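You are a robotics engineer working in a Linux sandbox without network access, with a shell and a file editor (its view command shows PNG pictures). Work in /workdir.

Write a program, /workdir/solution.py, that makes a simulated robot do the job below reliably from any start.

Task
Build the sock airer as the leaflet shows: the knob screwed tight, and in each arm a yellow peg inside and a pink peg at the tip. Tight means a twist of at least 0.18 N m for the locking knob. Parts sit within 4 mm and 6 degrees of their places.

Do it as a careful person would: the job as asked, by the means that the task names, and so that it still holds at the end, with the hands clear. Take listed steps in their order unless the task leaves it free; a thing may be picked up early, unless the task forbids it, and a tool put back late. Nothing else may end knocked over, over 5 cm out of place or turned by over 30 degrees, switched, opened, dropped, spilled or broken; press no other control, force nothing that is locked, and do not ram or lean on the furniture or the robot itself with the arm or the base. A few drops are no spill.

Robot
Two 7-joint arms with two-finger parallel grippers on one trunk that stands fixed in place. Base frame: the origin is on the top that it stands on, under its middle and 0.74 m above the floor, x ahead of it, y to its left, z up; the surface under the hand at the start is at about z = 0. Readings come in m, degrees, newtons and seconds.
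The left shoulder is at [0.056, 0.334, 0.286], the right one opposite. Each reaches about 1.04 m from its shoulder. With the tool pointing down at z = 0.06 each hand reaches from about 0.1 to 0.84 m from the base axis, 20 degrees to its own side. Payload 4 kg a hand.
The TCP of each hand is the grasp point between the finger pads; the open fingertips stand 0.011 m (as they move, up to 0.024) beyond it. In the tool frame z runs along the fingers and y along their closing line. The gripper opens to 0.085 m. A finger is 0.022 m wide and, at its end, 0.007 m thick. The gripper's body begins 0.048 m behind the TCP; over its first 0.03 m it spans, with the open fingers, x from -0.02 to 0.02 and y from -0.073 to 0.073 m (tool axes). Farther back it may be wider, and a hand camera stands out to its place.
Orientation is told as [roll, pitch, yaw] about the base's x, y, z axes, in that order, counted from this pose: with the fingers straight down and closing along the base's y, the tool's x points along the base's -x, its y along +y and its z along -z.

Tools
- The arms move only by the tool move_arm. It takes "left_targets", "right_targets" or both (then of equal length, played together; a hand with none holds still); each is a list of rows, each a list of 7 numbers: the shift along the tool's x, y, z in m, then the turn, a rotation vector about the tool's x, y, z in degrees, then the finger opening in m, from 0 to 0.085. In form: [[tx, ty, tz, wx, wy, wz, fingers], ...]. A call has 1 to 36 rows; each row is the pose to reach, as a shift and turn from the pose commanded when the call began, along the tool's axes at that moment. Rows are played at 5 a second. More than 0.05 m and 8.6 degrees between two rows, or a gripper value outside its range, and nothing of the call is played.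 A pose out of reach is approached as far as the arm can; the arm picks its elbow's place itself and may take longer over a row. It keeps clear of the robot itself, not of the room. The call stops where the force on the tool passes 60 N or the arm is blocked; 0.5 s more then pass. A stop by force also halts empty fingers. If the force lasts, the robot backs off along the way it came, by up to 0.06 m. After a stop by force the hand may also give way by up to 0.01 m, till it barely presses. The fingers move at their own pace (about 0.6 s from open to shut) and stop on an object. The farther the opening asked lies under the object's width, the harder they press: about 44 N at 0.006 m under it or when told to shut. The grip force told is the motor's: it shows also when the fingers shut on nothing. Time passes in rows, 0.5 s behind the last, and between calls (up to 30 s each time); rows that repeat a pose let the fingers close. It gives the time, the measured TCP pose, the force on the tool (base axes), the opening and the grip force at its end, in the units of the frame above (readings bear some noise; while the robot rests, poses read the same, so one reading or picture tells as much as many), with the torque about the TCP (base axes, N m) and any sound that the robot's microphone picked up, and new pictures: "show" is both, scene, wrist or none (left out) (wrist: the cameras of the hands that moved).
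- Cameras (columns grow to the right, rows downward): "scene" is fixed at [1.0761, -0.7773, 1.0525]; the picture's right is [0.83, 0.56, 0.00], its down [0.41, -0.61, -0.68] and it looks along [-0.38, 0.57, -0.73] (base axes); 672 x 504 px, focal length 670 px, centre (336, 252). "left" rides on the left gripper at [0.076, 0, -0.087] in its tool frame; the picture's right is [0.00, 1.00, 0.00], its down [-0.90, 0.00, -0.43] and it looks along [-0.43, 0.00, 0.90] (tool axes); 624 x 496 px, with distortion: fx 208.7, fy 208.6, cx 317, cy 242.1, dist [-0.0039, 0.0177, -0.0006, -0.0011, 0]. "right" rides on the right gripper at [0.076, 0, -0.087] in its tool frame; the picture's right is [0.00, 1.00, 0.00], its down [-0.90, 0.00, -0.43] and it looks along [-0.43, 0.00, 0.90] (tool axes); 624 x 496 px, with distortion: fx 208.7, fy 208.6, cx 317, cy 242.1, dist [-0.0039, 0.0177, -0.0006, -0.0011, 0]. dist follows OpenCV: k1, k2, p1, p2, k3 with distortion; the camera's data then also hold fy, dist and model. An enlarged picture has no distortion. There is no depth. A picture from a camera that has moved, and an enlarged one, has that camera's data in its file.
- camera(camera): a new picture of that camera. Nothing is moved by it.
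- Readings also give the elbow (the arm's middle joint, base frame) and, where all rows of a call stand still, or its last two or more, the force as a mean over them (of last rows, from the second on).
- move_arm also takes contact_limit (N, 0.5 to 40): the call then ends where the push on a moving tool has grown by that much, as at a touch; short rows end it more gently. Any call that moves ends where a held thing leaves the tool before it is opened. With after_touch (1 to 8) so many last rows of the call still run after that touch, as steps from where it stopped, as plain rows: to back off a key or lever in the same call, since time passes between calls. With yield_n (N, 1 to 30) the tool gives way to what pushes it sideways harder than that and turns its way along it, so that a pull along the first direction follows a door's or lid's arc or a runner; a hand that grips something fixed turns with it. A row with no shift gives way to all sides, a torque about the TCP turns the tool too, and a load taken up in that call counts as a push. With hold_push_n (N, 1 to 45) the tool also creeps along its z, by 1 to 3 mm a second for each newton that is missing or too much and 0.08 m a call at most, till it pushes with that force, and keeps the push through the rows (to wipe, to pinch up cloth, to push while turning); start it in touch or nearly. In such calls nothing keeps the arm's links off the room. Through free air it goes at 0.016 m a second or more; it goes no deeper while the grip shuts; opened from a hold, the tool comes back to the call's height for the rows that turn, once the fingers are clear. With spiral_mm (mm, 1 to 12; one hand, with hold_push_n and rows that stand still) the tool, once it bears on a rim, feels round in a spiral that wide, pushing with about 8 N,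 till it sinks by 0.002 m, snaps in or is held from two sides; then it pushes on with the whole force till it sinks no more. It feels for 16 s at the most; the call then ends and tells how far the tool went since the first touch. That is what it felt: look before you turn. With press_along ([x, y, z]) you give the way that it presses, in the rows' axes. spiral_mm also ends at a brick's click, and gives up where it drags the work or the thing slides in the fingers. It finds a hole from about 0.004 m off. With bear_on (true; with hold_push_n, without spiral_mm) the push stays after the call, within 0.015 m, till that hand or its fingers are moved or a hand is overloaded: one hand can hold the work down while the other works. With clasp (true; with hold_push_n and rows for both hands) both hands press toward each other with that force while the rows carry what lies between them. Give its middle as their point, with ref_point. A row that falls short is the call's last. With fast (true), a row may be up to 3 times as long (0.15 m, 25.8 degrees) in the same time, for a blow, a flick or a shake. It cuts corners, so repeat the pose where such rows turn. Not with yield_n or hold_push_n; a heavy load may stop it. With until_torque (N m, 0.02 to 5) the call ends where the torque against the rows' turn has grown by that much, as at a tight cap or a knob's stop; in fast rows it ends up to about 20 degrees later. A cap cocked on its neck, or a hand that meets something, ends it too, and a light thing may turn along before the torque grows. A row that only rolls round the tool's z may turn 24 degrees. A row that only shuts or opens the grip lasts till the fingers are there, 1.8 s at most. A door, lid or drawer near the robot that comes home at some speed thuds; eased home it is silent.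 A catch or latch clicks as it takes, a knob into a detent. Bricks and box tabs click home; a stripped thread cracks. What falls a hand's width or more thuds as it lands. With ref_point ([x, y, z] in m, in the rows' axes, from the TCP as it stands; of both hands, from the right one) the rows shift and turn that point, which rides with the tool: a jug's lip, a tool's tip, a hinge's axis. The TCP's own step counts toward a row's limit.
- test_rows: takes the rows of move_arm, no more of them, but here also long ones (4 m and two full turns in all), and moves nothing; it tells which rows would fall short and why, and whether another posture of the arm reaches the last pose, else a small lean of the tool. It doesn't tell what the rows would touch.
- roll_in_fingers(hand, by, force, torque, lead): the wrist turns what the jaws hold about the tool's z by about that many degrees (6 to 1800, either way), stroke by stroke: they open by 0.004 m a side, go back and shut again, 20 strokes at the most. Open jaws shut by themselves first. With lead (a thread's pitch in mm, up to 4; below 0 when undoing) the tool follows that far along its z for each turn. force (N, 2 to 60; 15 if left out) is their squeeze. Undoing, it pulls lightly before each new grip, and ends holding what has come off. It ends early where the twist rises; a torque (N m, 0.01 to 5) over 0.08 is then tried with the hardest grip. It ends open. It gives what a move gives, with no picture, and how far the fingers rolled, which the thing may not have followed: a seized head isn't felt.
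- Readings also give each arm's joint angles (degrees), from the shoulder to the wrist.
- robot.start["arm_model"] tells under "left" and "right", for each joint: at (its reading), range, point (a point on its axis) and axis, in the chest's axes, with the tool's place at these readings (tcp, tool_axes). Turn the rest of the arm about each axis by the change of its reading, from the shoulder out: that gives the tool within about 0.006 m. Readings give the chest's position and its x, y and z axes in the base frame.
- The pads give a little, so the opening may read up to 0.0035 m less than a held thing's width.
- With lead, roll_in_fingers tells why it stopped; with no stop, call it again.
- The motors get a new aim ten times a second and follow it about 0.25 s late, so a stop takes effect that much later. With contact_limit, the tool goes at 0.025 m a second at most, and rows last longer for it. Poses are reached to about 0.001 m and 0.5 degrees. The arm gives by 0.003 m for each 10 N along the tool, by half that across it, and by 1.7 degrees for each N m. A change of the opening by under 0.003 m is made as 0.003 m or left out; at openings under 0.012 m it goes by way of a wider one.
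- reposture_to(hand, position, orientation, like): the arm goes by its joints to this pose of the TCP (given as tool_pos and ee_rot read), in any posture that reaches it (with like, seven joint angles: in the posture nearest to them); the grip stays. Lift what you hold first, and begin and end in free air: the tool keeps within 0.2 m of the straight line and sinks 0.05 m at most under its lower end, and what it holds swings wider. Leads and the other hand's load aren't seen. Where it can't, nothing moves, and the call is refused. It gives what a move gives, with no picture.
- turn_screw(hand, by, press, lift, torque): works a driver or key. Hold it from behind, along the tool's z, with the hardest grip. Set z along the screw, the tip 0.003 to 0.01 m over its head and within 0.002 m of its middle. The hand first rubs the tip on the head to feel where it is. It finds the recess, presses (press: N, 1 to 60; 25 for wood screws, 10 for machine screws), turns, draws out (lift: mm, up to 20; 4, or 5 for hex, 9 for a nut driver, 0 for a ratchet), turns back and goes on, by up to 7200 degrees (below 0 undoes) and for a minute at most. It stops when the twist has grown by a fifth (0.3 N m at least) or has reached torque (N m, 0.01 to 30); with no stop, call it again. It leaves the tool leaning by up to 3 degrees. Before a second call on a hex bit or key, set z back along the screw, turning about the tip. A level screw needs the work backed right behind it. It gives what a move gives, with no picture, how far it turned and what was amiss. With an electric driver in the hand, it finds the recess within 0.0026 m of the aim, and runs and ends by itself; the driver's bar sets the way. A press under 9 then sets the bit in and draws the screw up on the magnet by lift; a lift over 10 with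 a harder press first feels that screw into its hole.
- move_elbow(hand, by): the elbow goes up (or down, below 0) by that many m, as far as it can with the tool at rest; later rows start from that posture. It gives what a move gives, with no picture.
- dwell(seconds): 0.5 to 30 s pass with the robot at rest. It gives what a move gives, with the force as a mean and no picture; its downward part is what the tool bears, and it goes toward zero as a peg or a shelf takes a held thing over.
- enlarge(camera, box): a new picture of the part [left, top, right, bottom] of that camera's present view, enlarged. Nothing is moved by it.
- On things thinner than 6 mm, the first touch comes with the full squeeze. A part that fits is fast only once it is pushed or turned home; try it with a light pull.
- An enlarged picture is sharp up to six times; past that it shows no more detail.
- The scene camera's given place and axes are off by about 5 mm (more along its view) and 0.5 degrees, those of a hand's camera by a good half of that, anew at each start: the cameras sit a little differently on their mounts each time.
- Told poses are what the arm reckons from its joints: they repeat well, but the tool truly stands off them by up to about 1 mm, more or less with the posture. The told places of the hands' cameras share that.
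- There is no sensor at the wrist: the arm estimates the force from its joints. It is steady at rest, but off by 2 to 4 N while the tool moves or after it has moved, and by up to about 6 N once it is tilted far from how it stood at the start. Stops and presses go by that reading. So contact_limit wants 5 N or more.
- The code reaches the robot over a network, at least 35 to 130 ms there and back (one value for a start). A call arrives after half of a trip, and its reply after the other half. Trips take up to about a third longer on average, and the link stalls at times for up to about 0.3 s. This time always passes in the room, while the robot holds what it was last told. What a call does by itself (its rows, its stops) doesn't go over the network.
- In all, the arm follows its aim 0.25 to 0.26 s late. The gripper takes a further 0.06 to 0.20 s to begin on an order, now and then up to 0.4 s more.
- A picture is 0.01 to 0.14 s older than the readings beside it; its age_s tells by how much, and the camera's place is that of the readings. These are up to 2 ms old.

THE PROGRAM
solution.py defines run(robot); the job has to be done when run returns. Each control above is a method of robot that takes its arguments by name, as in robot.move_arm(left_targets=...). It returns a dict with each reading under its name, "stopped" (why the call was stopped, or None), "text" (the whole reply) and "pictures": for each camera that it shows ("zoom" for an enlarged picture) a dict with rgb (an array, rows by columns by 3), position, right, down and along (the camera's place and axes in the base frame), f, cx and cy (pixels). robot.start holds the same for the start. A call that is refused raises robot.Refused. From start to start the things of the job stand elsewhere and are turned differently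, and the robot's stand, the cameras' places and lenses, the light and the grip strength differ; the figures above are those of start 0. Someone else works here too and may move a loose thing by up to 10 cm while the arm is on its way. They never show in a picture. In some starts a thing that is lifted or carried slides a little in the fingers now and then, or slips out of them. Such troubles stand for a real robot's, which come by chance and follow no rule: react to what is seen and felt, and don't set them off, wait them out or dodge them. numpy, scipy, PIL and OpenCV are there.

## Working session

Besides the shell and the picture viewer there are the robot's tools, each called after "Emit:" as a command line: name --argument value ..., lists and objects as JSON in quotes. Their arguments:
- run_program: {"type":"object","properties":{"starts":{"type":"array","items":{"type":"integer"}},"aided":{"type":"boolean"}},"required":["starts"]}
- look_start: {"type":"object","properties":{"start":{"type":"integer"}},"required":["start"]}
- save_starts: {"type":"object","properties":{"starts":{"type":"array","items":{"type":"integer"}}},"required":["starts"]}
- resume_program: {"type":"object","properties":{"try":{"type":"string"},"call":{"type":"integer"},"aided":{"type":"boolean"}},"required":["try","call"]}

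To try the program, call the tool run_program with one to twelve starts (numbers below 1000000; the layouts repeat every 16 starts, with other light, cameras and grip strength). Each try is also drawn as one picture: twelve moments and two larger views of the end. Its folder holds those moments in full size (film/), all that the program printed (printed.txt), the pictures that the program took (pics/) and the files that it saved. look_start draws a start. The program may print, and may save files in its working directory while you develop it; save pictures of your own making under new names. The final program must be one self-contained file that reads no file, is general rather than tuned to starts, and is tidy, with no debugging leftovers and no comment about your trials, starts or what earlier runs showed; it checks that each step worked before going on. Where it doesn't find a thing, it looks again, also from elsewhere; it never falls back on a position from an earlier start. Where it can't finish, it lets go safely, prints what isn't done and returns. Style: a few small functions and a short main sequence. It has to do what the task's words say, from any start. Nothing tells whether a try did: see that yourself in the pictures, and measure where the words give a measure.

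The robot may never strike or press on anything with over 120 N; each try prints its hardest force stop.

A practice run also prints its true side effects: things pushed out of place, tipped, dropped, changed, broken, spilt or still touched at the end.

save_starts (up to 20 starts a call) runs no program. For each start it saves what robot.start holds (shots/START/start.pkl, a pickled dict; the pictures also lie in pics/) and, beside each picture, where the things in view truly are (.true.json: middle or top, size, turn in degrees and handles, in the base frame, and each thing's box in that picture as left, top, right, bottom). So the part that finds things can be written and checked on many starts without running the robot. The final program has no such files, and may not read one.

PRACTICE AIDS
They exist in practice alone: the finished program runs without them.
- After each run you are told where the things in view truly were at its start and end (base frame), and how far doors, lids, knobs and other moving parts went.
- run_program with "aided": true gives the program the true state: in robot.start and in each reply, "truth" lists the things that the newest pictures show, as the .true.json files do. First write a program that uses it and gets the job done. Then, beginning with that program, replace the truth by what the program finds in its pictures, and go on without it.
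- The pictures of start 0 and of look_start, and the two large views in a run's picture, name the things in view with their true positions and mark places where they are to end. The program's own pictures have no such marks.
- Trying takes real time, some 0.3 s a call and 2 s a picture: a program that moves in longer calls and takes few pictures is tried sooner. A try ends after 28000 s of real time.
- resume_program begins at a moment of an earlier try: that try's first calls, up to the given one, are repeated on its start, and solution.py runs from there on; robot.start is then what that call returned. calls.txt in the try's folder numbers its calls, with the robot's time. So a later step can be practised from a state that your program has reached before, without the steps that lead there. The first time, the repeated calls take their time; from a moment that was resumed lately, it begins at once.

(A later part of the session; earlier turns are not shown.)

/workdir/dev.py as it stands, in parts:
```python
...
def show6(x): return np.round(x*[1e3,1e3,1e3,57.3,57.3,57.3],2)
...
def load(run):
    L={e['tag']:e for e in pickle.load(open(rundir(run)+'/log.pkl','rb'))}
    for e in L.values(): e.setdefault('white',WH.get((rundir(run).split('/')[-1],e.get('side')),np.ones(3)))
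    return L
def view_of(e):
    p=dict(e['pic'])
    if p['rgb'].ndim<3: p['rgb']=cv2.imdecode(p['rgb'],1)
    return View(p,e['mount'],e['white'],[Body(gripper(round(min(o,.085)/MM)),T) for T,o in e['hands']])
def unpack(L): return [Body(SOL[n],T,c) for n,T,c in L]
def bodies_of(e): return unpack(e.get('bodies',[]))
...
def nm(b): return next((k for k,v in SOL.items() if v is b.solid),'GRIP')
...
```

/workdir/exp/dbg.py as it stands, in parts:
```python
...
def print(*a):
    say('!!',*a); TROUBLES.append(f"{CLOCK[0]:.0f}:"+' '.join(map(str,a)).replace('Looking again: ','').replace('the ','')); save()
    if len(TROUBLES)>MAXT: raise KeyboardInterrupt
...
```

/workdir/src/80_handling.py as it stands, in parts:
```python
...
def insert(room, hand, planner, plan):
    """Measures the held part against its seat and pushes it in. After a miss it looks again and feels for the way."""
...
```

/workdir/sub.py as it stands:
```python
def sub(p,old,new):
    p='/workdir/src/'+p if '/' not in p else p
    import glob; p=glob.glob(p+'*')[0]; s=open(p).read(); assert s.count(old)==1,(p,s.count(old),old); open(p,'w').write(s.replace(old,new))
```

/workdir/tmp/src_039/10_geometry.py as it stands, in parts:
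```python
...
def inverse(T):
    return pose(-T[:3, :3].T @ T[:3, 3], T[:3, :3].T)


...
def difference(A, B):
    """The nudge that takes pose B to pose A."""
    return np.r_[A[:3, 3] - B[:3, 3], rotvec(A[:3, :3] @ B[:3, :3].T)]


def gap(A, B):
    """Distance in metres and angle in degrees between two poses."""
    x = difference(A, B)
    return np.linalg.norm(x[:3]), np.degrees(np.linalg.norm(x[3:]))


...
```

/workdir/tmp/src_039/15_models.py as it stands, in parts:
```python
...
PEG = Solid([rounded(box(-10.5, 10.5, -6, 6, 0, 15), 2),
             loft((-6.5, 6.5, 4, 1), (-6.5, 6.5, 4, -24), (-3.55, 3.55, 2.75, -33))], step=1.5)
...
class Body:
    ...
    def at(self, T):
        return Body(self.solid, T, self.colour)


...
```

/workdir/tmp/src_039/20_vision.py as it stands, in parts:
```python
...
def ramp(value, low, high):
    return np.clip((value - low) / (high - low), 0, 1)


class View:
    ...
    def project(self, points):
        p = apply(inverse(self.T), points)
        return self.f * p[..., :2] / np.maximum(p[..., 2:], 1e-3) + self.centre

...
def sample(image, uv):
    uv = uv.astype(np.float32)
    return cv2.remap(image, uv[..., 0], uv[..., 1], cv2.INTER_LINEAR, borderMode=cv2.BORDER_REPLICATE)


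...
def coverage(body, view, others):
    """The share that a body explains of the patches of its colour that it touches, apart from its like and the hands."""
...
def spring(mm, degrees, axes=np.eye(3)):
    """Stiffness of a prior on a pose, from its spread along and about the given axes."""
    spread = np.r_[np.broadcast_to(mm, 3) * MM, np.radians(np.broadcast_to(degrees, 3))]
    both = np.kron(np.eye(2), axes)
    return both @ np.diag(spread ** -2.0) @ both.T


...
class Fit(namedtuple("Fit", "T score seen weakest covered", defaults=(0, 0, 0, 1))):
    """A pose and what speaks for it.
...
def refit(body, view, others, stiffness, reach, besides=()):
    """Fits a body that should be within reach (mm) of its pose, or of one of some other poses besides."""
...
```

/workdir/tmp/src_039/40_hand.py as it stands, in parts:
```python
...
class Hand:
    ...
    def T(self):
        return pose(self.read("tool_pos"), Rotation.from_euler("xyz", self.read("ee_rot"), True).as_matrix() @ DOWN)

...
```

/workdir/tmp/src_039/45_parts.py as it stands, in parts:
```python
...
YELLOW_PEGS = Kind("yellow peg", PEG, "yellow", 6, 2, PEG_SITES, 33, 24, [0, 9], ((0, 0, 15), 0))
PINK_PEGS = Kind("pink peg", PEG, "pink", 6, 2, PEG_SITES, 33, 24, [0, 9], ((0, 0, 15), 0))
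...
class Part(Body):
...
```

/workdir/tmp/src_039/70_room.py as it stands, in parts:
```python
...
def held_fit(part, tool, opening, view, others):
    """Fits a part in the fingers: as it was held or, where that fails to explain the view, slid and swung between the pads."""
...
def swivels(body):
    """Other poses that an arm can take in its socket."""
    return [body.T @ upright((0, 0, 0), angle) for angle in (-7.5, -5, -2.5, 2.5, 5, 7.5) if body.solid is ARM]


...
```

```bash
cd /workdir && python3 - <<'E'
from sub import sub
sub('20','''    """A picture without distortion or colour cast, its camera's pose, and the hands that stood in the way."""
''','''    """A picture without distortion or colour cast, its camera's pose, and the hands that stood in the way.

    Edges are taken from its image, and hues from its colours, in which blown-out light stays white.
    """
''')
sub('20','''        self.image = cv2.GaussianBlur(np.minimum(picture["rgb"] / white, 255 / white.max()).astype(np.float32), (0, 0), 0.8)
        self.glare = (picture["rgb"].min(axis=2) > 222).astype(np.float32)
''','''        rgb = picture["rgb"]
        self.raw, self.image, self.colours = (cv2.GaussianBlur(layer.astype(np.float32), (0, 0), 0.8)
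                                              for layer in (rgb, rgb / white, np.minimum(rgb / white, 255 / white.max())))
        self.glare = (rgb.min(axis=2) > 222).astype(np.float32)
''')
sub('20','''        r, g = np.log(self.image[..., 0] + 12), np.log(self.image[..., 1] + 12)
''','''        r, g = np.log(self.colours[..., 0] + 12), np.log(self.colours[..., 1] + 12)
''')
sub('20','''            light = self.image.max(axis=2)
            r, g, b = np.moveaxis(self.image, 2, 0) / (light + 12)
''','''            light, (red, green, blue) = self.colours.max(axis=2), np.moveaxis(self.raw, 2, 0)
            r, g, b = np.moveaxis(self.colours, 2, 0) / (light + 12)
''')
sub('20','''                    "pink": lambda: ramp(np.minimum(2 * (r - g), r + b - 2 * g), 0.11, 0.17),
''','''                    "pink": lambda: np.maximum(ramp(np.minimum(2 * (r - g), r + b - 2 * g), 0.11, 0.17),
                                               ramp(np.minimum(red, blue) - green, 5, 12) * (red > 245)),
''')
sub('20','''            glare = self.image.min(axis=2) > 205
''','''            glare = self.colours.min(axis=2) > 205
''')
sub('20','''Match = namedtuple("Match", "slope offset weight found length normal")''','''Match = namedtuple("Match", "slope offset weight found length normal washed")''')
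sub('20','''    a weight, how well an edge was found there (0 to 1), the pixels of edge that it stands for and its normal.
''','''    a weight, how well an edge was found there (0 to 1), the pixels of edge that it stands for, its normal
    and whether it lies amid glare.
''')
sub('20','''    found = contrast / (contrast + 0.025 ** 2)
    if body.colour:
        tint, glare = sample(view.tint(body.colour), line), sample(view.glare, line)
''','''    found, glare = contrast / (contrast + 0.025 ** 2), sample(view.glare, line)
    washed = glare[:, np.abs(steps) <= 4].min(axis=1)
    if body.colour:
        tint = sample(view.tint(body.colour), line)
''')
sub('20','''        length *= 1 - 0.8 * glare[:, np.abs(steps) <= 4].min(axis=1)
''','''        length *= 1 - 0.8 * washed
''')
sub('20','''found[best], length, normal)''','''found[best], length, normal, washed)''')
sub('20','''class Fit(namedtuple("Fit", "T score seen weakest covered", defaults=(0, 0, 0, 1))):''','''class Fit(namedtuple("Fit", "T score seen weakest covered washed", defaults=(0, 0, 0, 1, 0))):''')
sub('20','''    Seen is the length of edge in view, in mm. Covered is the share of the colour there that is explained.
''','''    Seen is the length of edge in view, in mm. Covered is the share of the colour there that is explained,
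    and washed the share of the edges that is lost in glare.
''')
sub('20','''        slope, offset, weight, found, length, normal = (np.concatenate''','''        slope, offset, weight, found, length, normal, washed = (np.concatenate''')
sub('20','''coverage(moved, views[0], others))''','''coverage(moved, views[0], others), np.mean(washed * (1 - found)))''')
sub('70','''sample(view.image, view.project(points)[None])''','''sample(view.colours, view.project(points)[None])''')
E
grep -n "view\.\(image\|tone\|tint\)\|\.tone" src/50*; cat > tmp/t48.py <<'E'
import sys; sys.path.insert(0,"/workdir")
from dev import *
L=load('040_start164'); hold=None
for t,e in L.items():
    B=bodies_of(e)
    if not B: continue
    tool,op=e['hands'][0]; v=None
    if e['why'].startswith('measure_held') and B[0].solid is PEG and not e['why'].endswith('pass_over') and int(t[1:])>100 and int(t[1:])<280:
        if e['why'].endswith('deliver') and (hold is None or int(t[1:])-last>4): hold=inverse(tool)@e['fits'][0][0]
        last=int(t[1:]); v=view_of(e); part=Part(PINK_PEGS if B[0].colour=='pink' else YELLOW_PEGS,tool@hold)
        others=[b for b in unpack(e['things']) if np.linalg.norm(b.T[:3,3]-e['fits'][0][0][:3,3])>1e-4]
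        f=refit(part,v,others,spring((2,1.5,2),(1.5,3,1.5),tool[:3,:3]),4); g=held_fit(part,tool,round(op*1e3),v,others)
        print(t,e['why'][13:],B[0].colour,'old',[(round(float(s),2),round(n)) for _,s,n in e['fits']],f'new {f.score:.2f} {f.seen:.0f} cov {f.covered:.2f} wash {f.washed:.2f} d',np.round(gap(f.T,part.T)*np.array([1e3,1]),1),f'final {g.score:.2f} {gap(g.T,part.T)[1]:.0f}')
    if e['why'].startswith('measure_seat') and e['fits'][0][1]<0.56:
        v=view_of(e); body=B[0].at(e['fits'][0][0]); others=[b for b in unpack(e['things']) if np.linalg.norm(b.T[:3,3]-body.T[:3,3])>1e-4]
        f=refit(body,v,others,spring((2,2,.7),(.5,.5,2)),6,swivels(body))
        print(t,'   seat',nm(body),'old',round(e['fits'][0][1],2),f'new {f.score:.2f} {f.seen:.0f} wash {f.washed:.2f} d',show6(difference(f.T,body.T)).round(1))
E
python3 tmp/t48.py
```

```text
22:            tone = sample(view.tone, uv)
v97    seat ARM old 0.43 new 0.68 292 wash 0.24 d [-0.6 -0.9  0.3  0.3 -0.1  0.4]
v99    seat ARM old 0.53 new 0.75 259 wash 0.12 d [-0.7 -1.2  0.1  0.  -0.1  0.4]Traceback (most recent call last):
  File "/workdir/tmp/t48.py", line 10, in <module>
    last=int(t[1:]); v=view_of(e); part=Part(PINK_PEGS if B[0].colour=='pink' else YELLOW_PEGS,tool@hold)
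                                                                                               ~~~~^~~~~
ValueError: matmul: Input operand 1 does not have enough dimensions (has 0, gufunc core with signature (n?,k),(k,m?)->(n?,m?) requires 1)
```

```bash
cd /workdir && ls && wc -l src/* && diff -r src tmp/src_039; cat tmp/t48.py
```

```text
__pycache__
build.py
dev.py
exp
mkstate.py
mont.py
pics
runs
shots
showlog.py
sl.py
solution.py
src
start0
sub.py
tmp
tr.sh
    23 src/00_head.py
   195 src/10_geometry.py
    86 src/15_models.py
   302 src/20_vision.py
    94 src/30_kinematics.py
   255 src/40_hand.py
   104 src/45_parts.py
   195 src/50_search.py
   215 src/60_plan.py
   335 src/70_room.py
   327 src/80_handling.py
    82 src/90_main.py
  2213 total
diff -r src/20_vision.py tmp/src_039/20_vision.py
8,11c8
<     """A picture without distortion or colour cast, its camera's pose, and the hands that stood in the way.
< 
<     Edges are taken from its image, and hues from its colours, in which blown-out light stays white.
<     """
---
>     """A picture without distortion or colour cast, its camera's pose, and the hands that stood in the way."""
18,21c15,16
<         rgb = picture["rgb"]
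<         self.raw, self.image, self.colours = (cv2.GaussianBlur(layer.astype(np.float32), (0, 0), 0.8)
<                                               for layer in (rgb, rgb / white, np.minimum(rgb / white, 255 / white.max())))
<         self.glare = (rgb.min(axis=2) > 222).astype(np.float32)
---
>         self.image = cv2.GaussianBlur(np.minimum(picture["rgb"] / white, 255 / white.max()).astype(np.float32), (0, 0), 0.8)
>         self.glare = (picture["rgb"].min(axis=2) > 222).astype(np.float32)
57c52
<         r, g = np.log(self.colours[..., 0] + 12), np.log(self.colours[..., 1] + 12)
---
>         r, g = np.log(self.image[..., 0] + 12), np.log(self.image[..., 1] + 12)
75,76c70,71
<             light, (red, green, blue) = self.colours.max(axis=2), np.moveaxis(self.raw, 2, 0)
<             r, g, b = np.moveaxis(self.colours, 2, 0) / (light + 12)
---
>             light = self.image.max(axis=2)
>             r, g, b = np.moveaxis(self.image, 2, 0) / (light + 12)
78,79c73
<                     "pink": lambda: np.maximum(ramp(np.minimum(2 * (r - g), r + b - 2 * g), 0.11, 0.17),
<                                                ramp(np.minimum(red, blue) - green, 5, 12) * (red > 245)),
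---
>                     "pink": lambda: ramp(np.minimum(2 * (r - g), r + b - 2 * g), 0.11, 0.17),
81c75
<             glare = self.colours.min(axis=2) > 205
---
>             glare = self.image.min(axis=2) > 205
141c135
< Match = namedtuple("Match", "slope offset weight found length normal washed")
---
> Match = namedtuple("Match", "slope offset weight found length normal")
148,149c142
<     a weight, how well an edge was found there (0 to 1), the pixels of edge that it stands for, its normal
<     and whether it lies amid glare.
---
>     a weight, how well an edge was found there (0 to 1), the pixels of edge that it stands for and its normal.
171,172c164
<     found, glare = contrast / (contrast + 0.025 ** 2), sample(view.glare, line)
<     washed = glare[:, np.abs(steps) <= 4].min(axis=1)
---
>     found = contrast / (contrast + 0.025 ** 2)
174c166
<         tint = sample(view.tint(body.colour), line)
---
>         tint, glare = sample(view.tint(body.colour), line), sample(view.glare, line)
178c170
<         length *= 1 - 0.8 * washed
---
>         length *= 1 - 0.8 * glare[:, np.abs(steps) <= 4].min(axis=1)
183c175
<                  found[best] * length / (8 * sigma ** 2), found[best], length, normal, washed)
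---
>                  found[best] * length / (8 * sigma ** 2), found[best], length, normal)
207c199
< class Fit(namedtuple("Fit", "T score seen weakest covered washed", defaults=(0, 0, 0, 1, 0))):
---
> class Fit(namedtuple("Fit", "T score seen weakest covered", defaults=(0, 0, 0, 1))):
211,212c203
<     Seen is the length of edge in view, in mm. Covered is the share of the colour there that is explained,
<     and washed the share of the edges that is lost in glare.
---
>     Seen is the length of edge in view, in mm. Covered is the share of the colour there that is explained.
251c242
<         slope, offset, weight, found, length, normal, washed = (np.concatenate(column) for column in zip(*matches))
---
>         slope, offset, weight, found, length, normal = (np.concatenate(column) for column in zip(*matches))
257c248
<                np.linalg.eigvals(shares).real.min(), coverage(moved, views[0], others), np.mean(washed * (1 - found)))
---
>                np.linalg.eigvals(shares).real.min(), coverage(moved, views[0], others))
diff -r src/70_room.py tmp/src_039/70_room.py
153c153
<     colours = np.vstack([sample(view.colours, view.project(points)[None])[0][
---
>     colours = np.vstack([sample(view.image, view.project(points)[None])[0][
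import sys; sys.path.insert(0,"/workdir")
from dev import *
L=load('040_start164'); hold=None
for t,e in L.items():
    B=bodies_of(e)
    if not B: continue
    tool,op=e['hands'][0]; v=None
    if e['why'].startswith('measure_held') and B[0].solid is PEG and not e['why'].endswith('pass_over') and int(t[1:])>100 and int(t[1:])<280:
        if e['why'].endswith('deliver') and (hold is None or int(t[1:])-last>4): hold=inverse(tool)@e['fits'][0][0]
        last=int(t[1:]); v=view_of(e); part=Part(PINK_PEGS if B[0].colour=='pink' else YELLOW_PEGS,tool@hold)
        others=[b for b in unpack(e['things']) if np.linalg.norm(b.T[:3,3]-e['fits'][0][0][:3,3])>1e-4]
        f=refit(part,v,others,spring((2,1.5,2),(1.5,3,1.5),tool[:3,:3]),4); g=held_fit(part,tool,round(op*1e3),v,others)
        print(t,e['why'][13:],B[0].colour,'old',[(round(float(s),2),round(n)) for _,s,n in e['fits']],f'new {f.score:.2f} {f.seen:.0f} cov {f.covered:.2f} wash {f.washed:.2f} d',np.round(gap(f.T,part.T)*np.array([1e3,1]),1),f'final {g.score:.2f} {gap(g.T,part.T)[1]:.0f}')
    if e['why'].startswith('measure_seat') and e['fits'][0][1]<0.56:
        v=view_of(e); body=B[0].at(e['fits'][0][0]); others=[b for b in unpack(e['things']) if np.linalg.norm(b.T[:3,3]-body.T[:3,3])>1e-4]
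        f=refit(body,v,others,spring((2,2,.7),(.5,.5,2)),6,swivels(body))
        print(t,'   seat',nm(body),'old',round(e['fits'][0][1],2),f'new {f.score:.2f} {f.seen:.0f} wash {f.washed:.2f} d',show6(difference(f.T,body.T)).round(1))
```

```bash
cd /workdir && cat src/20_vision*
```

```text
# ---------------------------------------------------------------- pictures and model fitting

def ramp(value, low, high):
    return np.clip((value - low) / (high - low), 0, 1)


class View:
    """A picture without distortion or colour cast, its camera's pose, and the hands that stood in the way.

    Edges are taken from its image, and hues from its colours, in which blown-out light stays white.
    """

    def __init__(self, picture, mount, white, hands):
        axes = Rotation.from_matrix(np.c_[picture["right"], picture["down"], picture["along"]]).as_matrix()
        self.told = pose(picture["position"], axes)
        self.T, self.hands = self.told @ mount, list(hands)
        self.f, self.centre = picture["f"], np.array([picture["cx"], picture["cy"]]) - 0.5
        rgb = picture["rgb"]
        self.raw, self.image, self.colours = (cv2.GaussianBlur(layer.astype(np.float32), (0, 0), 0.8)
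                                              for layer in (rgb, rgb / white, np.minimum(rgb / white, 255 / white.max())))
        self.glare = (rgb.min(axis=2) > 222).astype(np.float32)
        self.size = np.array(self.image.shape[1::-1])
        self.tints, self.patch_lists, self.ridge_maps = {}, {}, {}

    @property
    def eye(self):
        return self.T[:3, 3]

    def project(self, points):
        p = apply(inverse(self.T), points)
        return self.f * p[..., :2] / np.maximum(p[..., 2:], 1e-3) + self.centre

    def shows(self, uv, border=4):
        return np.all((uv > border) & (uv < self.size - 1 - border), axis=-1)

    def pixels_per_mm(self, point):
        return self.f * MM / np.linalg.norm(point - self.eye)

    def rays(self, uv):
        uv = np.asarray(uv, float)
        return unit(np.concatenate([(uv - self.centre) / self.f, np.ones_like(uv[..., :1])], axis=-1) @ self.T[:3, :3].T)

    def ground(self, uv, z):
        """Where the pixels' rays come down to a height."""
        rays = self.rays(uv)
        return self.eye + rays * (z - self.eye[2]) / np.minimum(rays[..., 2:], -0.05)

    def cover(self, bodies, margin):
        """A coarse mask of the pixels whose view of the table the bodies block."""
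        uv = np.stack(np.meshgrid(*(np.arange(0, length, 4) + 1.5 for length in self.size)), axis=2)
        mask = hidden(self.ground(uv, 0.0).reshape(-1, 3), self.eye, bodies, margin).reshape(uv.shape[:2])
        return np.kron(mask, np.ones((4, 4), bool))[:self.size[1], :self.size[0]]

    @cached_property
    def tone(self):
        """A picture in which the green table is dark, grey things lighter and white ones lightest."""
        r, g = np.log(self.colours[..., 0] + 12), np.log(self.colours[..., 1] + 12)
        return r + 1.5 * np.minimum(r - g, 0.1)

    def ridges(self, slack):
        """At half size and for twelve directions: how surely an edge runs that way within slack pixels."""
        if slack not in self.ridge_maps:
            small = cv2.pyrDown(self.image)
            gx, gy = (cv2.Sobel(small, -1, *order) / (8 * (small.mean(axis=2, keepdims=True) + 40)) for order in ((1, 0), (0, 1)))
            whole = np.sum(gx ** 2 + gy ** 2, axis=2) + 1e-9
            across = [np.sum((gx * np.cos(a) - gy * np.sin(a)) ** 2, axis=2) for a in np.radians(np.arange(0, 180, 15))]
            sure = [ramp(part / whole, 0.8, 0.93) * whole / (whole + 0.05 ** 2) for part in across]
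            self.ridge_maps[slack] = np.array([cv2.GaussianBlur(cv2.dilate(layer, np.ones((3, 3)), iterations=slack // 2),
                                                                (0, 0), 0.5 + slack / 3) for layer in sure])
        return self.ridge_maps[slack]

    def tint(self, colour):
        """For each pixel, from 0 to 1, how surely it has that colour."""
        if colour not in self.tints:
            light, (red, green, blue) = self.colours.max(axis=2), np.moveaxis(self.raw, 2, 0)
            r, g, b = np.moveaxis(self.colours, 2, 0) / (light + 12)
            tint = {"yellow": lambda: ramp(np.minimum(g, 2 * r - g) - b + 0.08 * ramp(light, 140, 210), 0.24, 0.31),
                    "pink": lambda: np.maximum(ramp(np.minimum(2 * (r - g), r + b - 2 * g), 0.11, 0.17),
                                               ramp(np.minimum(red, blue) - green, 5, 12) * (red > 245)),
                    "blue": lambda: ramp(b - np.maximum(r, g), 0.1, 0.22)}[colour]().astype(np.float32)
            glare = self.colours.min(axis=2) > 205
            self.tints[colour] = np.where(glare, cv2.morphologyEx(tint, cv2.MORPH_CLOSE, np.ones((9, 9))), tint)
        return self.tints[colour]

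    def mask(self, colour):
        """The pixels that surely have a colour, with thin lines across it closed."""
        sure = cv2.blur(self.tint(colour), (2, 2))
        return cv2.morphologyEx(sure, cv2.MORPH_CLOSE, np.ones((1 + 2 * round(0.002 * self.f),) * 2)) > 0.75

    def patches(self, colour):
        """Far points along the rays of some pixels of a colour, and for each the number of its patch."""
        if colour not in self.patch_lists:
            labels = ndimage.label(self.mask(colour))[0][::5, ::5]
            self.patch_lists[colour] = self.eye + self.rays(5 * np.argwhere(labels)[:, ::-1]), labels[labels > 0]
        return self.patch_lists[colour]


def sample(image, uv):
    uv = uv.astype(np.float32)
    return cv2.remap(image, uv[..., 0], uv[..., 1], cv2.INTER_LINEAR, borderMode=cv2.BORDER_REPLICATE)


def hidden(points, eye, bodies, margin=0.5 * MM):
    """Whether any of the bodies lies between each point and the eye."""
    result = np.zeros(len(points), bool)
    rays = points - eye
    for body in bodies:
        along = np.clip((rays @ (body.middle - eye)) / np.sum(rays * rays, axis=1), 0, 1)
        near = np.linalg.norm(eye + along[:, None] * rays - body.middle, axis=1) < body.solid.radius + margin
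        near &= ~result
        if near.any():
            local = inverse(body.T)
            result[near] = body.solid.hides(apply(local, points[near]), apply(local, eye), margin)
    return result


def coverage(body, view, others):
    """The share that a body explains of the patches of its colour that it touches, apart from its like and the hands."""
    if not body.colour:
        return 1.0
    points, numbers = view.patches(body.colour)
    inside = hidden(points, view.eye, [body], 0.8 * MM)
    rest = points[np.isin(numbers, numbers[inside]) & ~inside]
    stray = ~hidden(rest, view.eye, [*view.hands, *(other for other in others if other.colour == body.colour)], 2 * MM)
    return inside.sum() / max(inside.sum() + stray.sum(), 1)


def visible_edges(body, view, others):
    """The body's edge points that the view should show, and which of them are on an outline."""
    edges, eye = body.solid.edges, apply(inverse(body.T), view.eye)
    sight = unit(eye - edges.points)
    face1, face2 = np.sum(sight * edges.n1, axis=1), np.sum(sight * edges.n2, axis=1)
    outline = face1 * face2 < 0
    i = np.flatnonzero(outline | (edges.sharp & (np.minimum(face1, face2) > 0.08)))
    i = i[view.shows(view.project(apply(body.T, edges.points[i])))]
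    i = i[~body.solid.hides(edges.points[i], eye, -0.03 * MM)]
    i = i[~hidden(apply(body.T, edges.points[i]), view.eye, [*others, *view.hands])]
    return i, outline[i]


Match = namedtuple("Match", "slope offset weight found length normal washed")


def match_edges(body, view, visible, sigma):
    """Looks across each visible edge point for the picture's edge, some sigma pixels to either side.

    Gives the pixels that the point moves for a nudge of the body, the pixels that it should move,
    a weight, how well an edge was found there (0 to 1), the pixels of edge that it stands for, its normal
    and whether it lies amid glare.
    """
    (i, outline), edges, R = visible, body.solid.edges, body.T[:3, :3]
    points = apply(body.T, edges.points[i])
    uv = view.project(points)
    tangent = view.project(points + edges.along[i] @ R.T) - uv
    length, tangent = np.linalg.norm(tangent, axis=1), unit(tangent)
    normal = tangent[:, ::-1] * [-1, 1]
    local = apply(inverse(view.T), points)
    slope = np.c_[normal, -np.sum(normal * local[:, :2], axis=1) / local[:, 2]] @ view.T[:3, :3].T
    slope *= view.f / local[:, 2:]
    outward = np.where(np.sum(slope * ((edges.n1 + edges.n2)[i] @ R.T), axis=1) < 0, -1, 1)[:, None]
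    normal, slope = normal * outward, slope * outward

    steps = np.arange(-int(2.5 * sigma + 4), int(2.5 * sigma + 4) + 1)
    line = uv[:, None] + steps[:, None] * normal[:, None]
    profile = sum(sample(view.image, line + k * tangent[:, None]) for k in (-1.5, 0, 1.5)) / 3
    gradient = np.linalg.norm(profile[:, 2:] - profile[:, :-2], axis=2) / 2
    before, here, after = gradient[:, :-2], gradient[:, 1:-1], gradient[:, 2:]
    peak = (here >= before) & (here > after)
    offset = steps[2:-2] + peak * 0.5 * (before - after) / np.minimum(before - 2 * here + after, -1e-6)
    contrast = (here / (profile[:, 2:-2].mean(axis=2) + 40)) ** 2
    found, glare = contrast / (contrast + 0.025 ** 2), sample(view.glare, line)
    washed = glare[:, np.abs(steps) <= 4].min(axis=1)
    if body.colour:
        tint = sample(view.tint(body.colour), line)
        inner, outer, maybe = tint[:, :-4], tint[:, 4:], np.maximum(0.1 + 0.9 * tint, 0.6 * glare)
        found = np.where(outline[:, None], np.maximum(found * maybe[:, :-4] * (1 - 0.4 * outer), inner - outer),
                         found * np.maximum(maybe[:, :-4], maybe[:, 4:]))
        length *= 1 - 0.8 * washed
    found = found * peak * np.exp(-0.5 * (offset / sigma) ** 2)
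    best = np.arange(len(i)), found.argmax(axis=1)
    length = np.minimum(length, 20) * np.where(outline, 1.0, 0.6)
    return Match(np.c_[slope, np.cross(points - body.T[:3, 3], slope)], offset[best],
                 found[best] * length / (8 * sigma ** 2), found[best], length, normal, washed)


def robust_step(slope, offset, weight, sigma, stiffness, pull):
    """The nudge that best explains the edge offsets, against a spring that pulls to the prior pose."""
    x = np.zeros(slope.shape[1])
    for k in range(3):
        w = weight / (1 + ((offset - slope @ x) / (sigma * (1.5, 0.8, 0.5)[k])) ** 2)
        x = np.linalg.solve(slope.T @ (slope * w[:, None]) + stiffness, slope.T @ (w * offset) + stiffness @ pull)
    return x


def spring(mm, degrees, axes=np.eye(3)):
    """Stiffness of a prior on a pose, from its spread along and about the given axes."""
    spread = np.r_[np.broadcast_to(mm, 3) * MM, np.radians(np.broadcast_to(degrees, 3))]
    both = np.kron(np.eye(2), axes)
    return both @ np.diag(spread ** -2.0) @ both.T


def search_widths(first, last):
    count = int(np.ceil(np.log(first / last) / np.log(1.6)))
    return [first, *np.geomspace(first, last, count + 1), last]


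class Fit(namedtuple("Fit", "T score seen weakest covered washed", defaults=(0, 0, 0, 1, 0))):
    """A pose and what speaks for it.

    Score is the share of the visible edges found there, and weakest that share in the worst direction.
    Seen is the length of edge in view, in mm. Covered is the share of the colour there that is explained,
    and washed the share of the edges that is lost in glare.
    """

    @property
    def evidence(self):
        return (self.score * self.covered ** 2 - 0.35) * self.seen


def slide(body, view, others, reach, count=1):
    """Slides the body across the view, by up to reach (mm), to places where its edges roughly meet the picture's."""
    (i, outline), edges, scale = visible_edges(body, view, others), body.solid.edges, view.pixels_per_mm(body.middle)
    if not len(i):
        return []
    uv, ahead = (view.project(apply(body.T, edges.points[i] + k * edges.along[i])) for k in (0, 1))
    way = np.rint(np.arctan2(*(ahead - uv).T) / np.pi * 12).astype(int) % 12
    length = np.linalg.norm(ahead - uv, axis=1) / scale * np.where(outline, 1.0, 0.6)
    shifts = np.array(list(itertools.product(np.arange(-reach, reach + 0.1, 1.25), repeat=2)))
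    x, y = np.clip(np.rint((uv + scale * shifts[:, None]) / 2).astype(int), 0, view.size // 2 - 1).T
    score = length @ view.ridges(round(0.45 * scale))[way[:, None], y, x] / length.sum()
    places = []
    for _ in range(count):
        best = score.argmax()
        places.append(Fit(shifted(body.T, view.T[:3, :2] @ shifts[best] * MM), score[best], length.sum()))
        score[np.linalg.norm(shifts - shifts[best], axis=1) < 2] = 0
    return places


def fit(body, views, others=(), stiffness=spring(5, 10), search=2.0):
    """Fits the body's pose to the edges in the views, looking up to about twice search (mm) away."""
    moved, finest = body.at(body.T), 0.15 if len(views) == 1 else 0.3
    for k, width in enumerate(search_widths(search, finest)):
        if k % 2 == 0:
            shown = [(view, visible_edges(moved, view, others)) for view in views]
            shown = [(view, visible) for view, visible in shown if len(visible[0])]
        if not shown:
            return Fit(body.T)
        scales = [view.pixels_per_mm(moved.middle) for view, _ in shown]
        sigmas = [max(width * scale, 1.2) for scale in scales]
        matches = [match_edges(moved, view, visible, sigma) for (view, visible), sigma in zip(shown, sigmas)]
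        slope, offset, weight, found, length, normal, washed = (np.concatenate(column) for column in zip(*matches))
        counts = [len(m.offset) for m in matches]
        moved.T = nudged(moved.T, robust_step(slope, offset, weight, np.repeat(sigmas, counts), stiffness,
                                              difference(body.T, moved.T)))
    shares = np.linalg.solve((normal.T * length) @ normal + 0.01 * np.eye(2), (normal.T * length * found) @ normal)
    return Fit(moved.T, found @ length / length.sum(), np.sum(length / np.repeat(scales, counts)),
               np.linalg.eigvals(shares).real.min(), coverage(moved, views[0], others), np.mean(washed * (1 - found)))


def best_fit(body, starts, views, others, stiffness, search, enough=1.0):
    """The best of the fits from several starting poses; it stops at one that is good enough."""
    fits = []
    for T in starts:
        fits.append(fit(body.at(T), views, others, stiffness, search))
        if min(fits[-1].score, fits[-1].covered) >= enough:
            break
    return max(fits, key=lambda found: found.evidence, default=Fit(body.T))


def refit(body, view, others, stiffness, reach, besides=()):
    """Fits a body that should be within reach (mm) of its pose, or of one of some other poses besides."""
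    ray, slid = unit(body.middle - view.eye), []
    give = stiffness[:3, :3] @ ray / (ray @ stiffness[:3, :3] @ ray)
    for T in (body.T, *besides):
        for found in slide(body.at(T), view, others, reach, 3):
            start = shifted(found.T, -ray * (give @ (found.T[:3, 3] - T[:3, 3])))
            slid.append(found._replace(T=start, covered=coverage(body.at(start), view, others) ** 0.5))
    starts = [found.T for found in sorted(slid, key=lambda found: -found.evidence)[:5 + len(besides) // 8]]
    return best_fit(body, [body.T, *starts], [view], others, stiffness, 1.5, 0.93)


def calibrate(body, views, stiffness):
    """How a hand camera truly sits against its told place, from its views of one body at rest."""
    mount, moved = np.eye(4), body.at(body.T)
    both = np.block([[stiffness, np.zeros((6, 6))], [np.zeros((6, 6)), spring(4, 0.3)]])
    for width in search_widths(8.0, 0.25):
        columns = []
        for view in views:
            view.T = view.told @ mount
            sigma = max(width * view.pixels_per_mm(moved.middle), 1.2)
            m = match_edges(moved, view, visible_edges(moved, view, ()), sigma)
            R, lever = view.told[:3, :3], np.cross(np.eye(3), view.eye - moved.T[:3, 3])
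            carried = np.block([[R, lever @ R], [np.zeros((3, 3)), R]])
            columns.append((np.c_[m.slope, -m.slope @ carried], m.offset, m.weight, np.full(len(m.offset), sigma)))
        x = robust_step(*map(np.concatenate, zip(*columns)), both,
                        np.r_[difference(body.T, moved.T), difference(np.eye(4), mount)])
        moved.T, mount = nudged(moved.T, x[:6]), nudged(mount, x[6:])
    for view in views:
        view.T = view.told @ mount
    return mount, moved.T
```

```bash
cd /workdir && cat src/70_room*
```

```text
# ---------------------------------------------------------------- what stands where

TRAYS = {"arm tray": [ARMS], "peg tray": [HUBS, KNOBS, YELLOW_PEGS, PINK_PEGS]}


def credible(body, found):
    return found.score > (0.42 if body.solid is PEG else 0.55) and found.seen > 35


class Room:
    """The hands, and the things on the table as they were last seen."""

    def __init__(self, robot):
        readings = dict(robot.start)
        self.hands = left, right = Hand(robot, readings, "left"), Hand(robot, readings, "right")
        left.other, right.other, self.busy = right, left, left
        self.fixtures, self.loose, self.seats = {}, [], []
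        self.leads, self.failed_grips, self.surveys, self.stale = [], [], 0, True

    @property
    def stand(self):
        return self.fixtures["stand"]

    @property
    def things(self):
        return [*self.fixtures.values(), *self.loose, *self.seated(*KINDS)]

    def besides(self, *bodies):
        return [thing for thing in self.things if thing not in bodies]

    def obstacles(self, hand, part):
        """What a hand has to keep clear of while it handles a part."""
        return [*self.besides(part), *hand.other.parked_bodies, hand.column]

    def lying(self, kind):
        return [part for part in self.loose if part.kind is kind]

    def seated(self, *kinds):
        return [seat.part for seat in self.seats_for(*kinds) if seat.part]

    @contextlib.contextmanager
    def trying(self, grip):
        """Notes a grip as failed if the steps toward it run into trouble."""
        try:
            yield
        except Trouble:
            self.failed_grips.append(grip)
            raise

    def doubted(self, part):
        return sum(np.linalg.norm(T[:3, 3] - part.middle) < 0.03 for T in self.failed_grips) > 1

    def unseen(self, kind):
        """How many parts of a kind are neither on the airer nor known to lie somewhere."""
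        return kind.count - len(self.seated(kind)) - sum(not self.doubted(part) for part in self.lying(kind))

    def seats_for(self, *kinds):
        return [seat for seat in self.seats if seat.kind in kinds]

    def unfinished(self, kind):
        return kind.count - sum(seat.home for seat in self.seats_for(kind))

    def free_seats(self, kind):
        return [seat for seat in self.seats_for(kind) if not seat.part]

    def add_seats(self, kind):
        """Notes the seats that the parts fitted so far offer to a kind."""
        if kind is HUBS or kind is KNOBS:
            self.seats.append(Seat(kind, self.stand, (0, 0, COLLAR_TOP + (HUB_HEIGHT + BAR_HEIGHT) * (kind is KNOBS))))
        elif kind is ARMS:
            self.seats += [Seat(kind, *self.seated(HUBS), (SOCKET_RADIUS, 0, HUB_HEIGHT), 60 * k) for k in range(6)]
        else:
            hole = INNER_HOLE if kind is YELLOW_PEGS else OUTER_HOLE
            self.seats += [Seat(kind, arm, (hole, 0, BAR_HEIGHT)) for arm in self.seated(ARMS)]

    def move(self, body, T):
        """Gives a body of the airer a new place and heading; what sits on it goes along."""
        T = levelled(T, body.T[2, 3])
        for seat in self.seats:
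            if seat.holder is body and seat.part:
                self.move(seat.part, T @ inverse(body.T) @ seat.part.T)
        body.T = T

    def go(self, hand, T, opening=None, onward=()):
        """Takes one hand to a pose, with the other out of its way."""
        hand.other.park(self.things)
        self.busy = hand
        hand.travel(T, self.things, opening, onward)

    def view_from(self, point, distance, choice=0, **options):
        """Brings a camera near a point, from another side for each choice, and gives its hand."""
        def handiness(hand):
            return bool(hand.held), abs(np.linalg.norm(hand.kinematics.shoulder - point) - 0.5)

        for hand in sorted(self.hands, key=handiness):
            vantages = list(itertools.islice(hand.vantages(point, distance, self.things, **options), 3 * choice + 1))
            if vantages:
                self.go(hand, vantages[-1], OPEN)
                return hand
        raise Trouble("no camera gets there")


def find_fixtures(room):
    """Looks over the whole table with both hands for the leaflet, the stand and the trays."""
    views, found = [], {}
    for stops in (((0, 0), (35, 0), (35, 25)), ((-30, 0), (15, 25), (55, 0))):
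        for hand, stop in itertools.product(room.hands, stops):
            room.go(hand, hand.lookout(*stop))
            views.append(hand.look())
        chart, found = Chart(views, (), 0.008, (0.45, 0), (0.48, 0.76), 0.004, 3), {}
        for name, fixture in FIXTURES.items():
            best = find_fixture(fixture, chart, views, [*found.values(), *room.seated(*KINDS)])
            if best.score > 0.35:
                found[name] = Body(fixture.solid, levelled(best.T, 0))
        if len(found) == len(FIXTURES):
            break
    moved = {name: body for name, body in found.items()
             if name not in room.fixtures or gap(body.T, room.fixtures[name].T)[0] > 0.008}
    if "stand" in room.fixtures and ("stand" in moved or room.seated(ARMS)):
        room.move(room.stand, pose(moved.pop("stand", room.stand).T[:3, 3], room.stand.T[:3, :3]))
        look_down(room)
    room.fixtures.update(moved)
    if "stand" not in room.fixtures:
        raise Trouble("the stand is not to be seen")


def look_down(room):
    """Looks at the airer from above and notes where its stand is and how far its hub has turned; gives the view."""
    def evidence(yaw):
        return sum(found.evidence for part in room.seated(HUBS, ARMS)
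                   for found in slide(part.at(swung(part.T, room.stand.T[:3, 3], Z, yaw)), view, (), 2.5))

    top = apply(room.stand.T, Z * 0.14)
    view = room.view_from(top, 0.25).look(top, 0.135)
    room.move(room.stand, refit(room.stand, view, room.seated(*KINDS), standing(5, 0.1), 8).T)
    for hub in room.seated(HUBS):
        room.move(hub, hub.T @ upright((0, 0, 0), max(sorted(range(-30, 30), key=abs), key=evidence)))
    return view


def measure_hexagon(room, views):
    """Turns the bare stand as its hexagon shows in the views."""
    T = room.stand.T
    starts = [T @ upright((0, 0, 0), yaw) for yaw in range(-30, 30, 10)]
    found = best_fit(Body(HEXAGON, T), starts, views, [Body(STUD, T), *room.loose], standing(1, 10), 1.0)
    if found.score > 0.5:
        room.move(room.stand, upright(T[:3, 3], yaw_of(found.T)))


def white_of(stand, views):
    """The colour that the stand's white foot has in the views, of brightness one."""
    points = apply(stand.T, lathe((35, 14), (50, 13), (65, 11)) * MM)
    colours = np.vstack([sample(view.colours, view.project(points)[None])[0][
        view.shows(view.project(points)) & ~hidden(points, view.eye, view.hands, 0.005)] for view in views])
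    colours = colours[(colours.max(axis=1) < 245) & (np.ptp(colours, axis=1) < 0.25 * colours.max(axis=1))]
    return np.median(colours / colours.mean(axis=1, keepdims=True), axis=0) if len(colours) > 10 else np.ones(3)


def calibrate_camera(room, hand):
    """Measures the stand from three sides, and with it how the hand's camera sits and how it tints."""
    point, views, sides = apply(room.stand.T, Z * 0.125), [], []
    for apart in (0, 100, 100, 50, 50):
        vantages = (T for T in hand.vantages(point, 0.2, room.things) if all(gap(T, B)[1] > apart for B in sides))
        if len(sides) < 3 and (T := next(vantages, None)) is not None:
            room.go(hand, T)
            sides.append(T)
            views.append(hand.look(point, 0.06))
    if not views:
        raise Trouble("no camera gets to the stand")
    mount, T = calibrate(room.stand, views, spring((10, 10, 0.2), 0.05))
    if fit(room.stand.at(T), views, (), standing(0.1, 0.1), 0.4).score < 0.55:
        raise Trouble("the stand is not where it was")
    room.move(room.stand, T)
    hand.mount, hand.white, hand.calibrated = mount, white_of(room.stand, views), True
    measure_hexagon(room, views)


def explore(room, point, kinds, choice):
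    """Looks at the table round a point and notes the parts of these kinds that are not yet known."""
    hand = room.view_from(point, 0.36, choice)
    wide = hand.look()
    for tray in (room.fixtures[name] for name in TRAYS if name in room.fixtures):
        if np.linalg.norm(tray.middle - point) < 0.15:
            found = refit(tray, hand.look(tray.middle, 0.16), room.besides(tray), standing(5, 2), 8)
            tray.T = levelled(found.T, 0) if found.score > 0.35 else tray.T
    for kind in kinds:
        known = [body for body in room.things if body.solid is LEAFLET or getattr(body, "kind", None) is kind]
        for rough in sightings(kind, wide, known, point) if room.unseen(kind) > 0 else ():
            if room.unseen(kind) > 0:
                found = identify(kind, hand.look(rough[:3, 3], kind.solid.radius + 0.018), rough, room.things)
                part = Part(kind, found.T)
                if credible(part, found) and (kind.colour or found.score > 0.62):
                    room.loose.append(part)


def get_bearings(room):
    """Finds the fixtures, and at first also how the cameras sit."""
    room.stale = True
    find_fixtures(room)
    for hand in room.hands[::-1]:
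        if not hand.calibrated:
            calibrate_camera(room, hand)


def survey(room, kind):
    """Finds the loose parts anew: in the trays, where they were last seen and, till one of a kind is found, all over."""
    leads, room.leads = room.leads + [(part.middle, part.kind) for part in room.loose], []
    room.loose, choice, room.surveys, room.stale = [], room.surveys % 3, room.surveys + 1, False
    grid = np.array([(x, y, 0) for x in (0.22, 0.45, 0.68) for y in (-0.5, -0.25, 0, 0.25, 0.5)])
    last = next((point for point, other in leads if other is kind), room.stand.middle)
    grid = sorted([last * [1, 1, 0], *grid], key=lambda point: np.linalg.norm(point - last))
    places = [(room.fixtures[name].middle, kinds, False) for name, kinds in TRAYS.items() if name in room.fixtures]
    places += [(point * [1, 1, 0], [other], False) for point, other in leads] + [(point, [kind], True) for point in grid]
    visited = []
    for point, kinds, afield in places:
        kinds = [other for other in kinds if room.unseen(other) > 0
                 and not any(other in seen and np.linalg.norm(point - there) < 0.1 for there, seen in visited)]
        if kinds and not (afield and room.unseen(kind) < room.unfinished(kind)):
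            visited.append((point, kinds))
            with contextlib.suppress(Trouble):
                explore(room, point, kinds, choice)


def measure_loose(room, hand, part):
    """Looks at a lying part from close by, unless the airer hides it from there."""
    view, others = hand.look(part.middle, part.solid.radius + 0.018), room.besides(part)
    if fit(part, [view], others, spring(0.1, 0.1), 0.2).seen < 45:
        return
    found = identify(part.kind, view, upright(part.middle, yaw_of(part.T)), others, part.T)
    if not credible(part, found):
        raise Trouble(f"the {part.kind.name} is not where it was")
    part.T = found.T


def held_fit(part, tool, opening, view, others):
    """Fits a part in the fingers: as it was held or, where that fails to explain the view, slid and swung between the pads."""
    R, pads = tool[:3, :3], apply(tool, Z * (fingertip(opening) - 6) * MM)
    found = refit(part, view, others, spring((2, 1.5, 2), (1.5, 3, 1.5), R), 4)
    if found.score > (0.55 if part.colour else 0.7) and found.covered > 0.9:
        return found
    poses = [swung(part.T, pads, R[:, 1], way * angle) for way in (1, -1) for angle in range(6, 97, 6)]
    poses += [swung(part.T, part.middle, part.T[:3, 0], angle) for angle in (-28, 28) if part.kind is ARMS]
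    moved = refit(part, view, others, spring((3, 1.5, 3), 3, R), 10, poses)
    return moved if moved.evidence > found.evidence + 4 else found


def measure_held(room, hand, looking=None):
    """Looks how the part sits in a hand's fingers, with that hand's camera or another's; tells whether it is seen there."""
    part = hand.held
    view = (looking or hand).look(part.middle, part.solid.radius + 0.015)
    found = held_fit(part, hand.T, hand.opening, view, room.besides(part))
    if part.kind is ARMS:
        flipped = fit(part.at(found.T @ OTHER_FACE), [view], room.besides(part), spring(2, 2), 1.0)
        found = flipped if flipped.evidence * flipped.score > found.evidence * found.score + 7 else found
    seen = found.score > (0.45 if part.colour else 0.55) and found.covered > 0.8
    if seen:
        part.T = found.T
        hand.take(part)
    return seen


def swivels(body):
    """Other poses that an arm can take in its socket."""
    return [body.T @ upright((0, 0, 0), angle) for angle in (-7.5, -5, -2.5, 2.5, 5, 7.5) if body.solid is ARM]


def measure_seat(room, hand, seat):
    """Looks at the body that offers a seat, or at the stand for a hidden hub; tells whether it is about where it should be."""
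    on_stand = seat.holder is room.stand
    view = hand.look(seat.T[:3, 3] + Z * seat.kind.entry * on_stand, 0.035 if on_stand else 0.05)
    for body in [seat.holder] + [room.stand] * (seat.kind is ARMS):
        stiffness = spring((2, 2, 0.7), (0.5, 0.5, 0.1 if body is room.stand else 2))
        found = refit(body, view, room.besides(body), stiffness, 6, swivels(body))
        if credible(body, found):
            point = apply(inverse(body.T), seat.T[:3, 3])
            T = upright(apply(found.T, point), yaw_of(found.T)) @ pose(-point)
            room.move(room.stand, shifted(room.stand.T, T[:3, 3] - body.T[:3, 3]))
            room.move(body, T)
            if seat.kind is HUBS and not seat.part:
                measure_hexagon(room, [view])
            return True
    return False


def seated_fit(part, home, view, others):
    """Fits a part that stands in its seat, at home or higher."""
    fits = []
    for height in np.arange(0, part.kind.entry, 0.008):
        start = shifted(home, Z * height)
        fits.append(refit(part.at(start), view, others, spring(4, (1.5, 2, 4), home[:3, :3]), 8, swivels(part.at(start))))
        if fits[-1].score > 0.75 and fits[-1].covered > 0.95:
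            break
    return max(fits, key=lambda found: found.evidence)


def inspect(room, seat, hand=None):
    """Looks how a part sits in its seat, if need be from other sides, and notes whether it is home.

    The seat counts as empty only once the part has been missed there twice running.
    """
    part, seat.home = seat.part, False
    for choice in range(3):
        hand = hand if hand and not choice else room.view_from(seat.T[:3, 3], 0.2, choice, pitches=(-25, -40))
        if choice:
            measure_seat(room, hand, seat)
        home = seat.T @ seat.offset(part.T).spin
        found = seated_fit(part, home, hand.look(part.middle, part.solid.radius + 0.015), room.besides(part))
        offset = seat.offset(found.T)
        if credible(part, found) and found.covered > 0.85 and offset.aside < 0.01 and offset.above > -0.005:
            seat.home, seat.missed = seat.tight and offset.above < seat.slack and offset.angle < 10, False
            part.T = levelled(found.T, home[2, 3]) if seat.home else found.T
            return hand
    if seat.missed:
        room.leads.append((part.middle, part.kind))
        seat.part, seat.drives = None, 0
    seat.missed = not seat.missed
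    raise Trouble(f"the {part.kind.name} is not seen in its seat")


def review(room):
    """Looks down on the airer, notes how its hub and arms stand and inspects every part that is not plainly there."""
    view, doubtful = look_down(room), []
    for seat in room.seats:
        if seat.part and seat.kind is not HUBS:
            found = refit(seat.part, view, room.besides(seat.part), spring((3, 3, 1), (1, 3, 3)), 6, swivels(seat.part))
            if not credible(seat.part, found):
                doubtful.append(seat)
            elif seat.kind is ARMS:
                room.move(seat.part, found.T)
            else:
                seat.part.T = levelled(found.T, seat.part.T[2, 3])
    for seat in doubtful:
        inspect(room, seat)
    hub, = room.seated(HUBS)
    hub.T = hub.T @ upright((0, 0, 0), np.median([seat.swing for seat in room.seats_for(ARMS)]))
```

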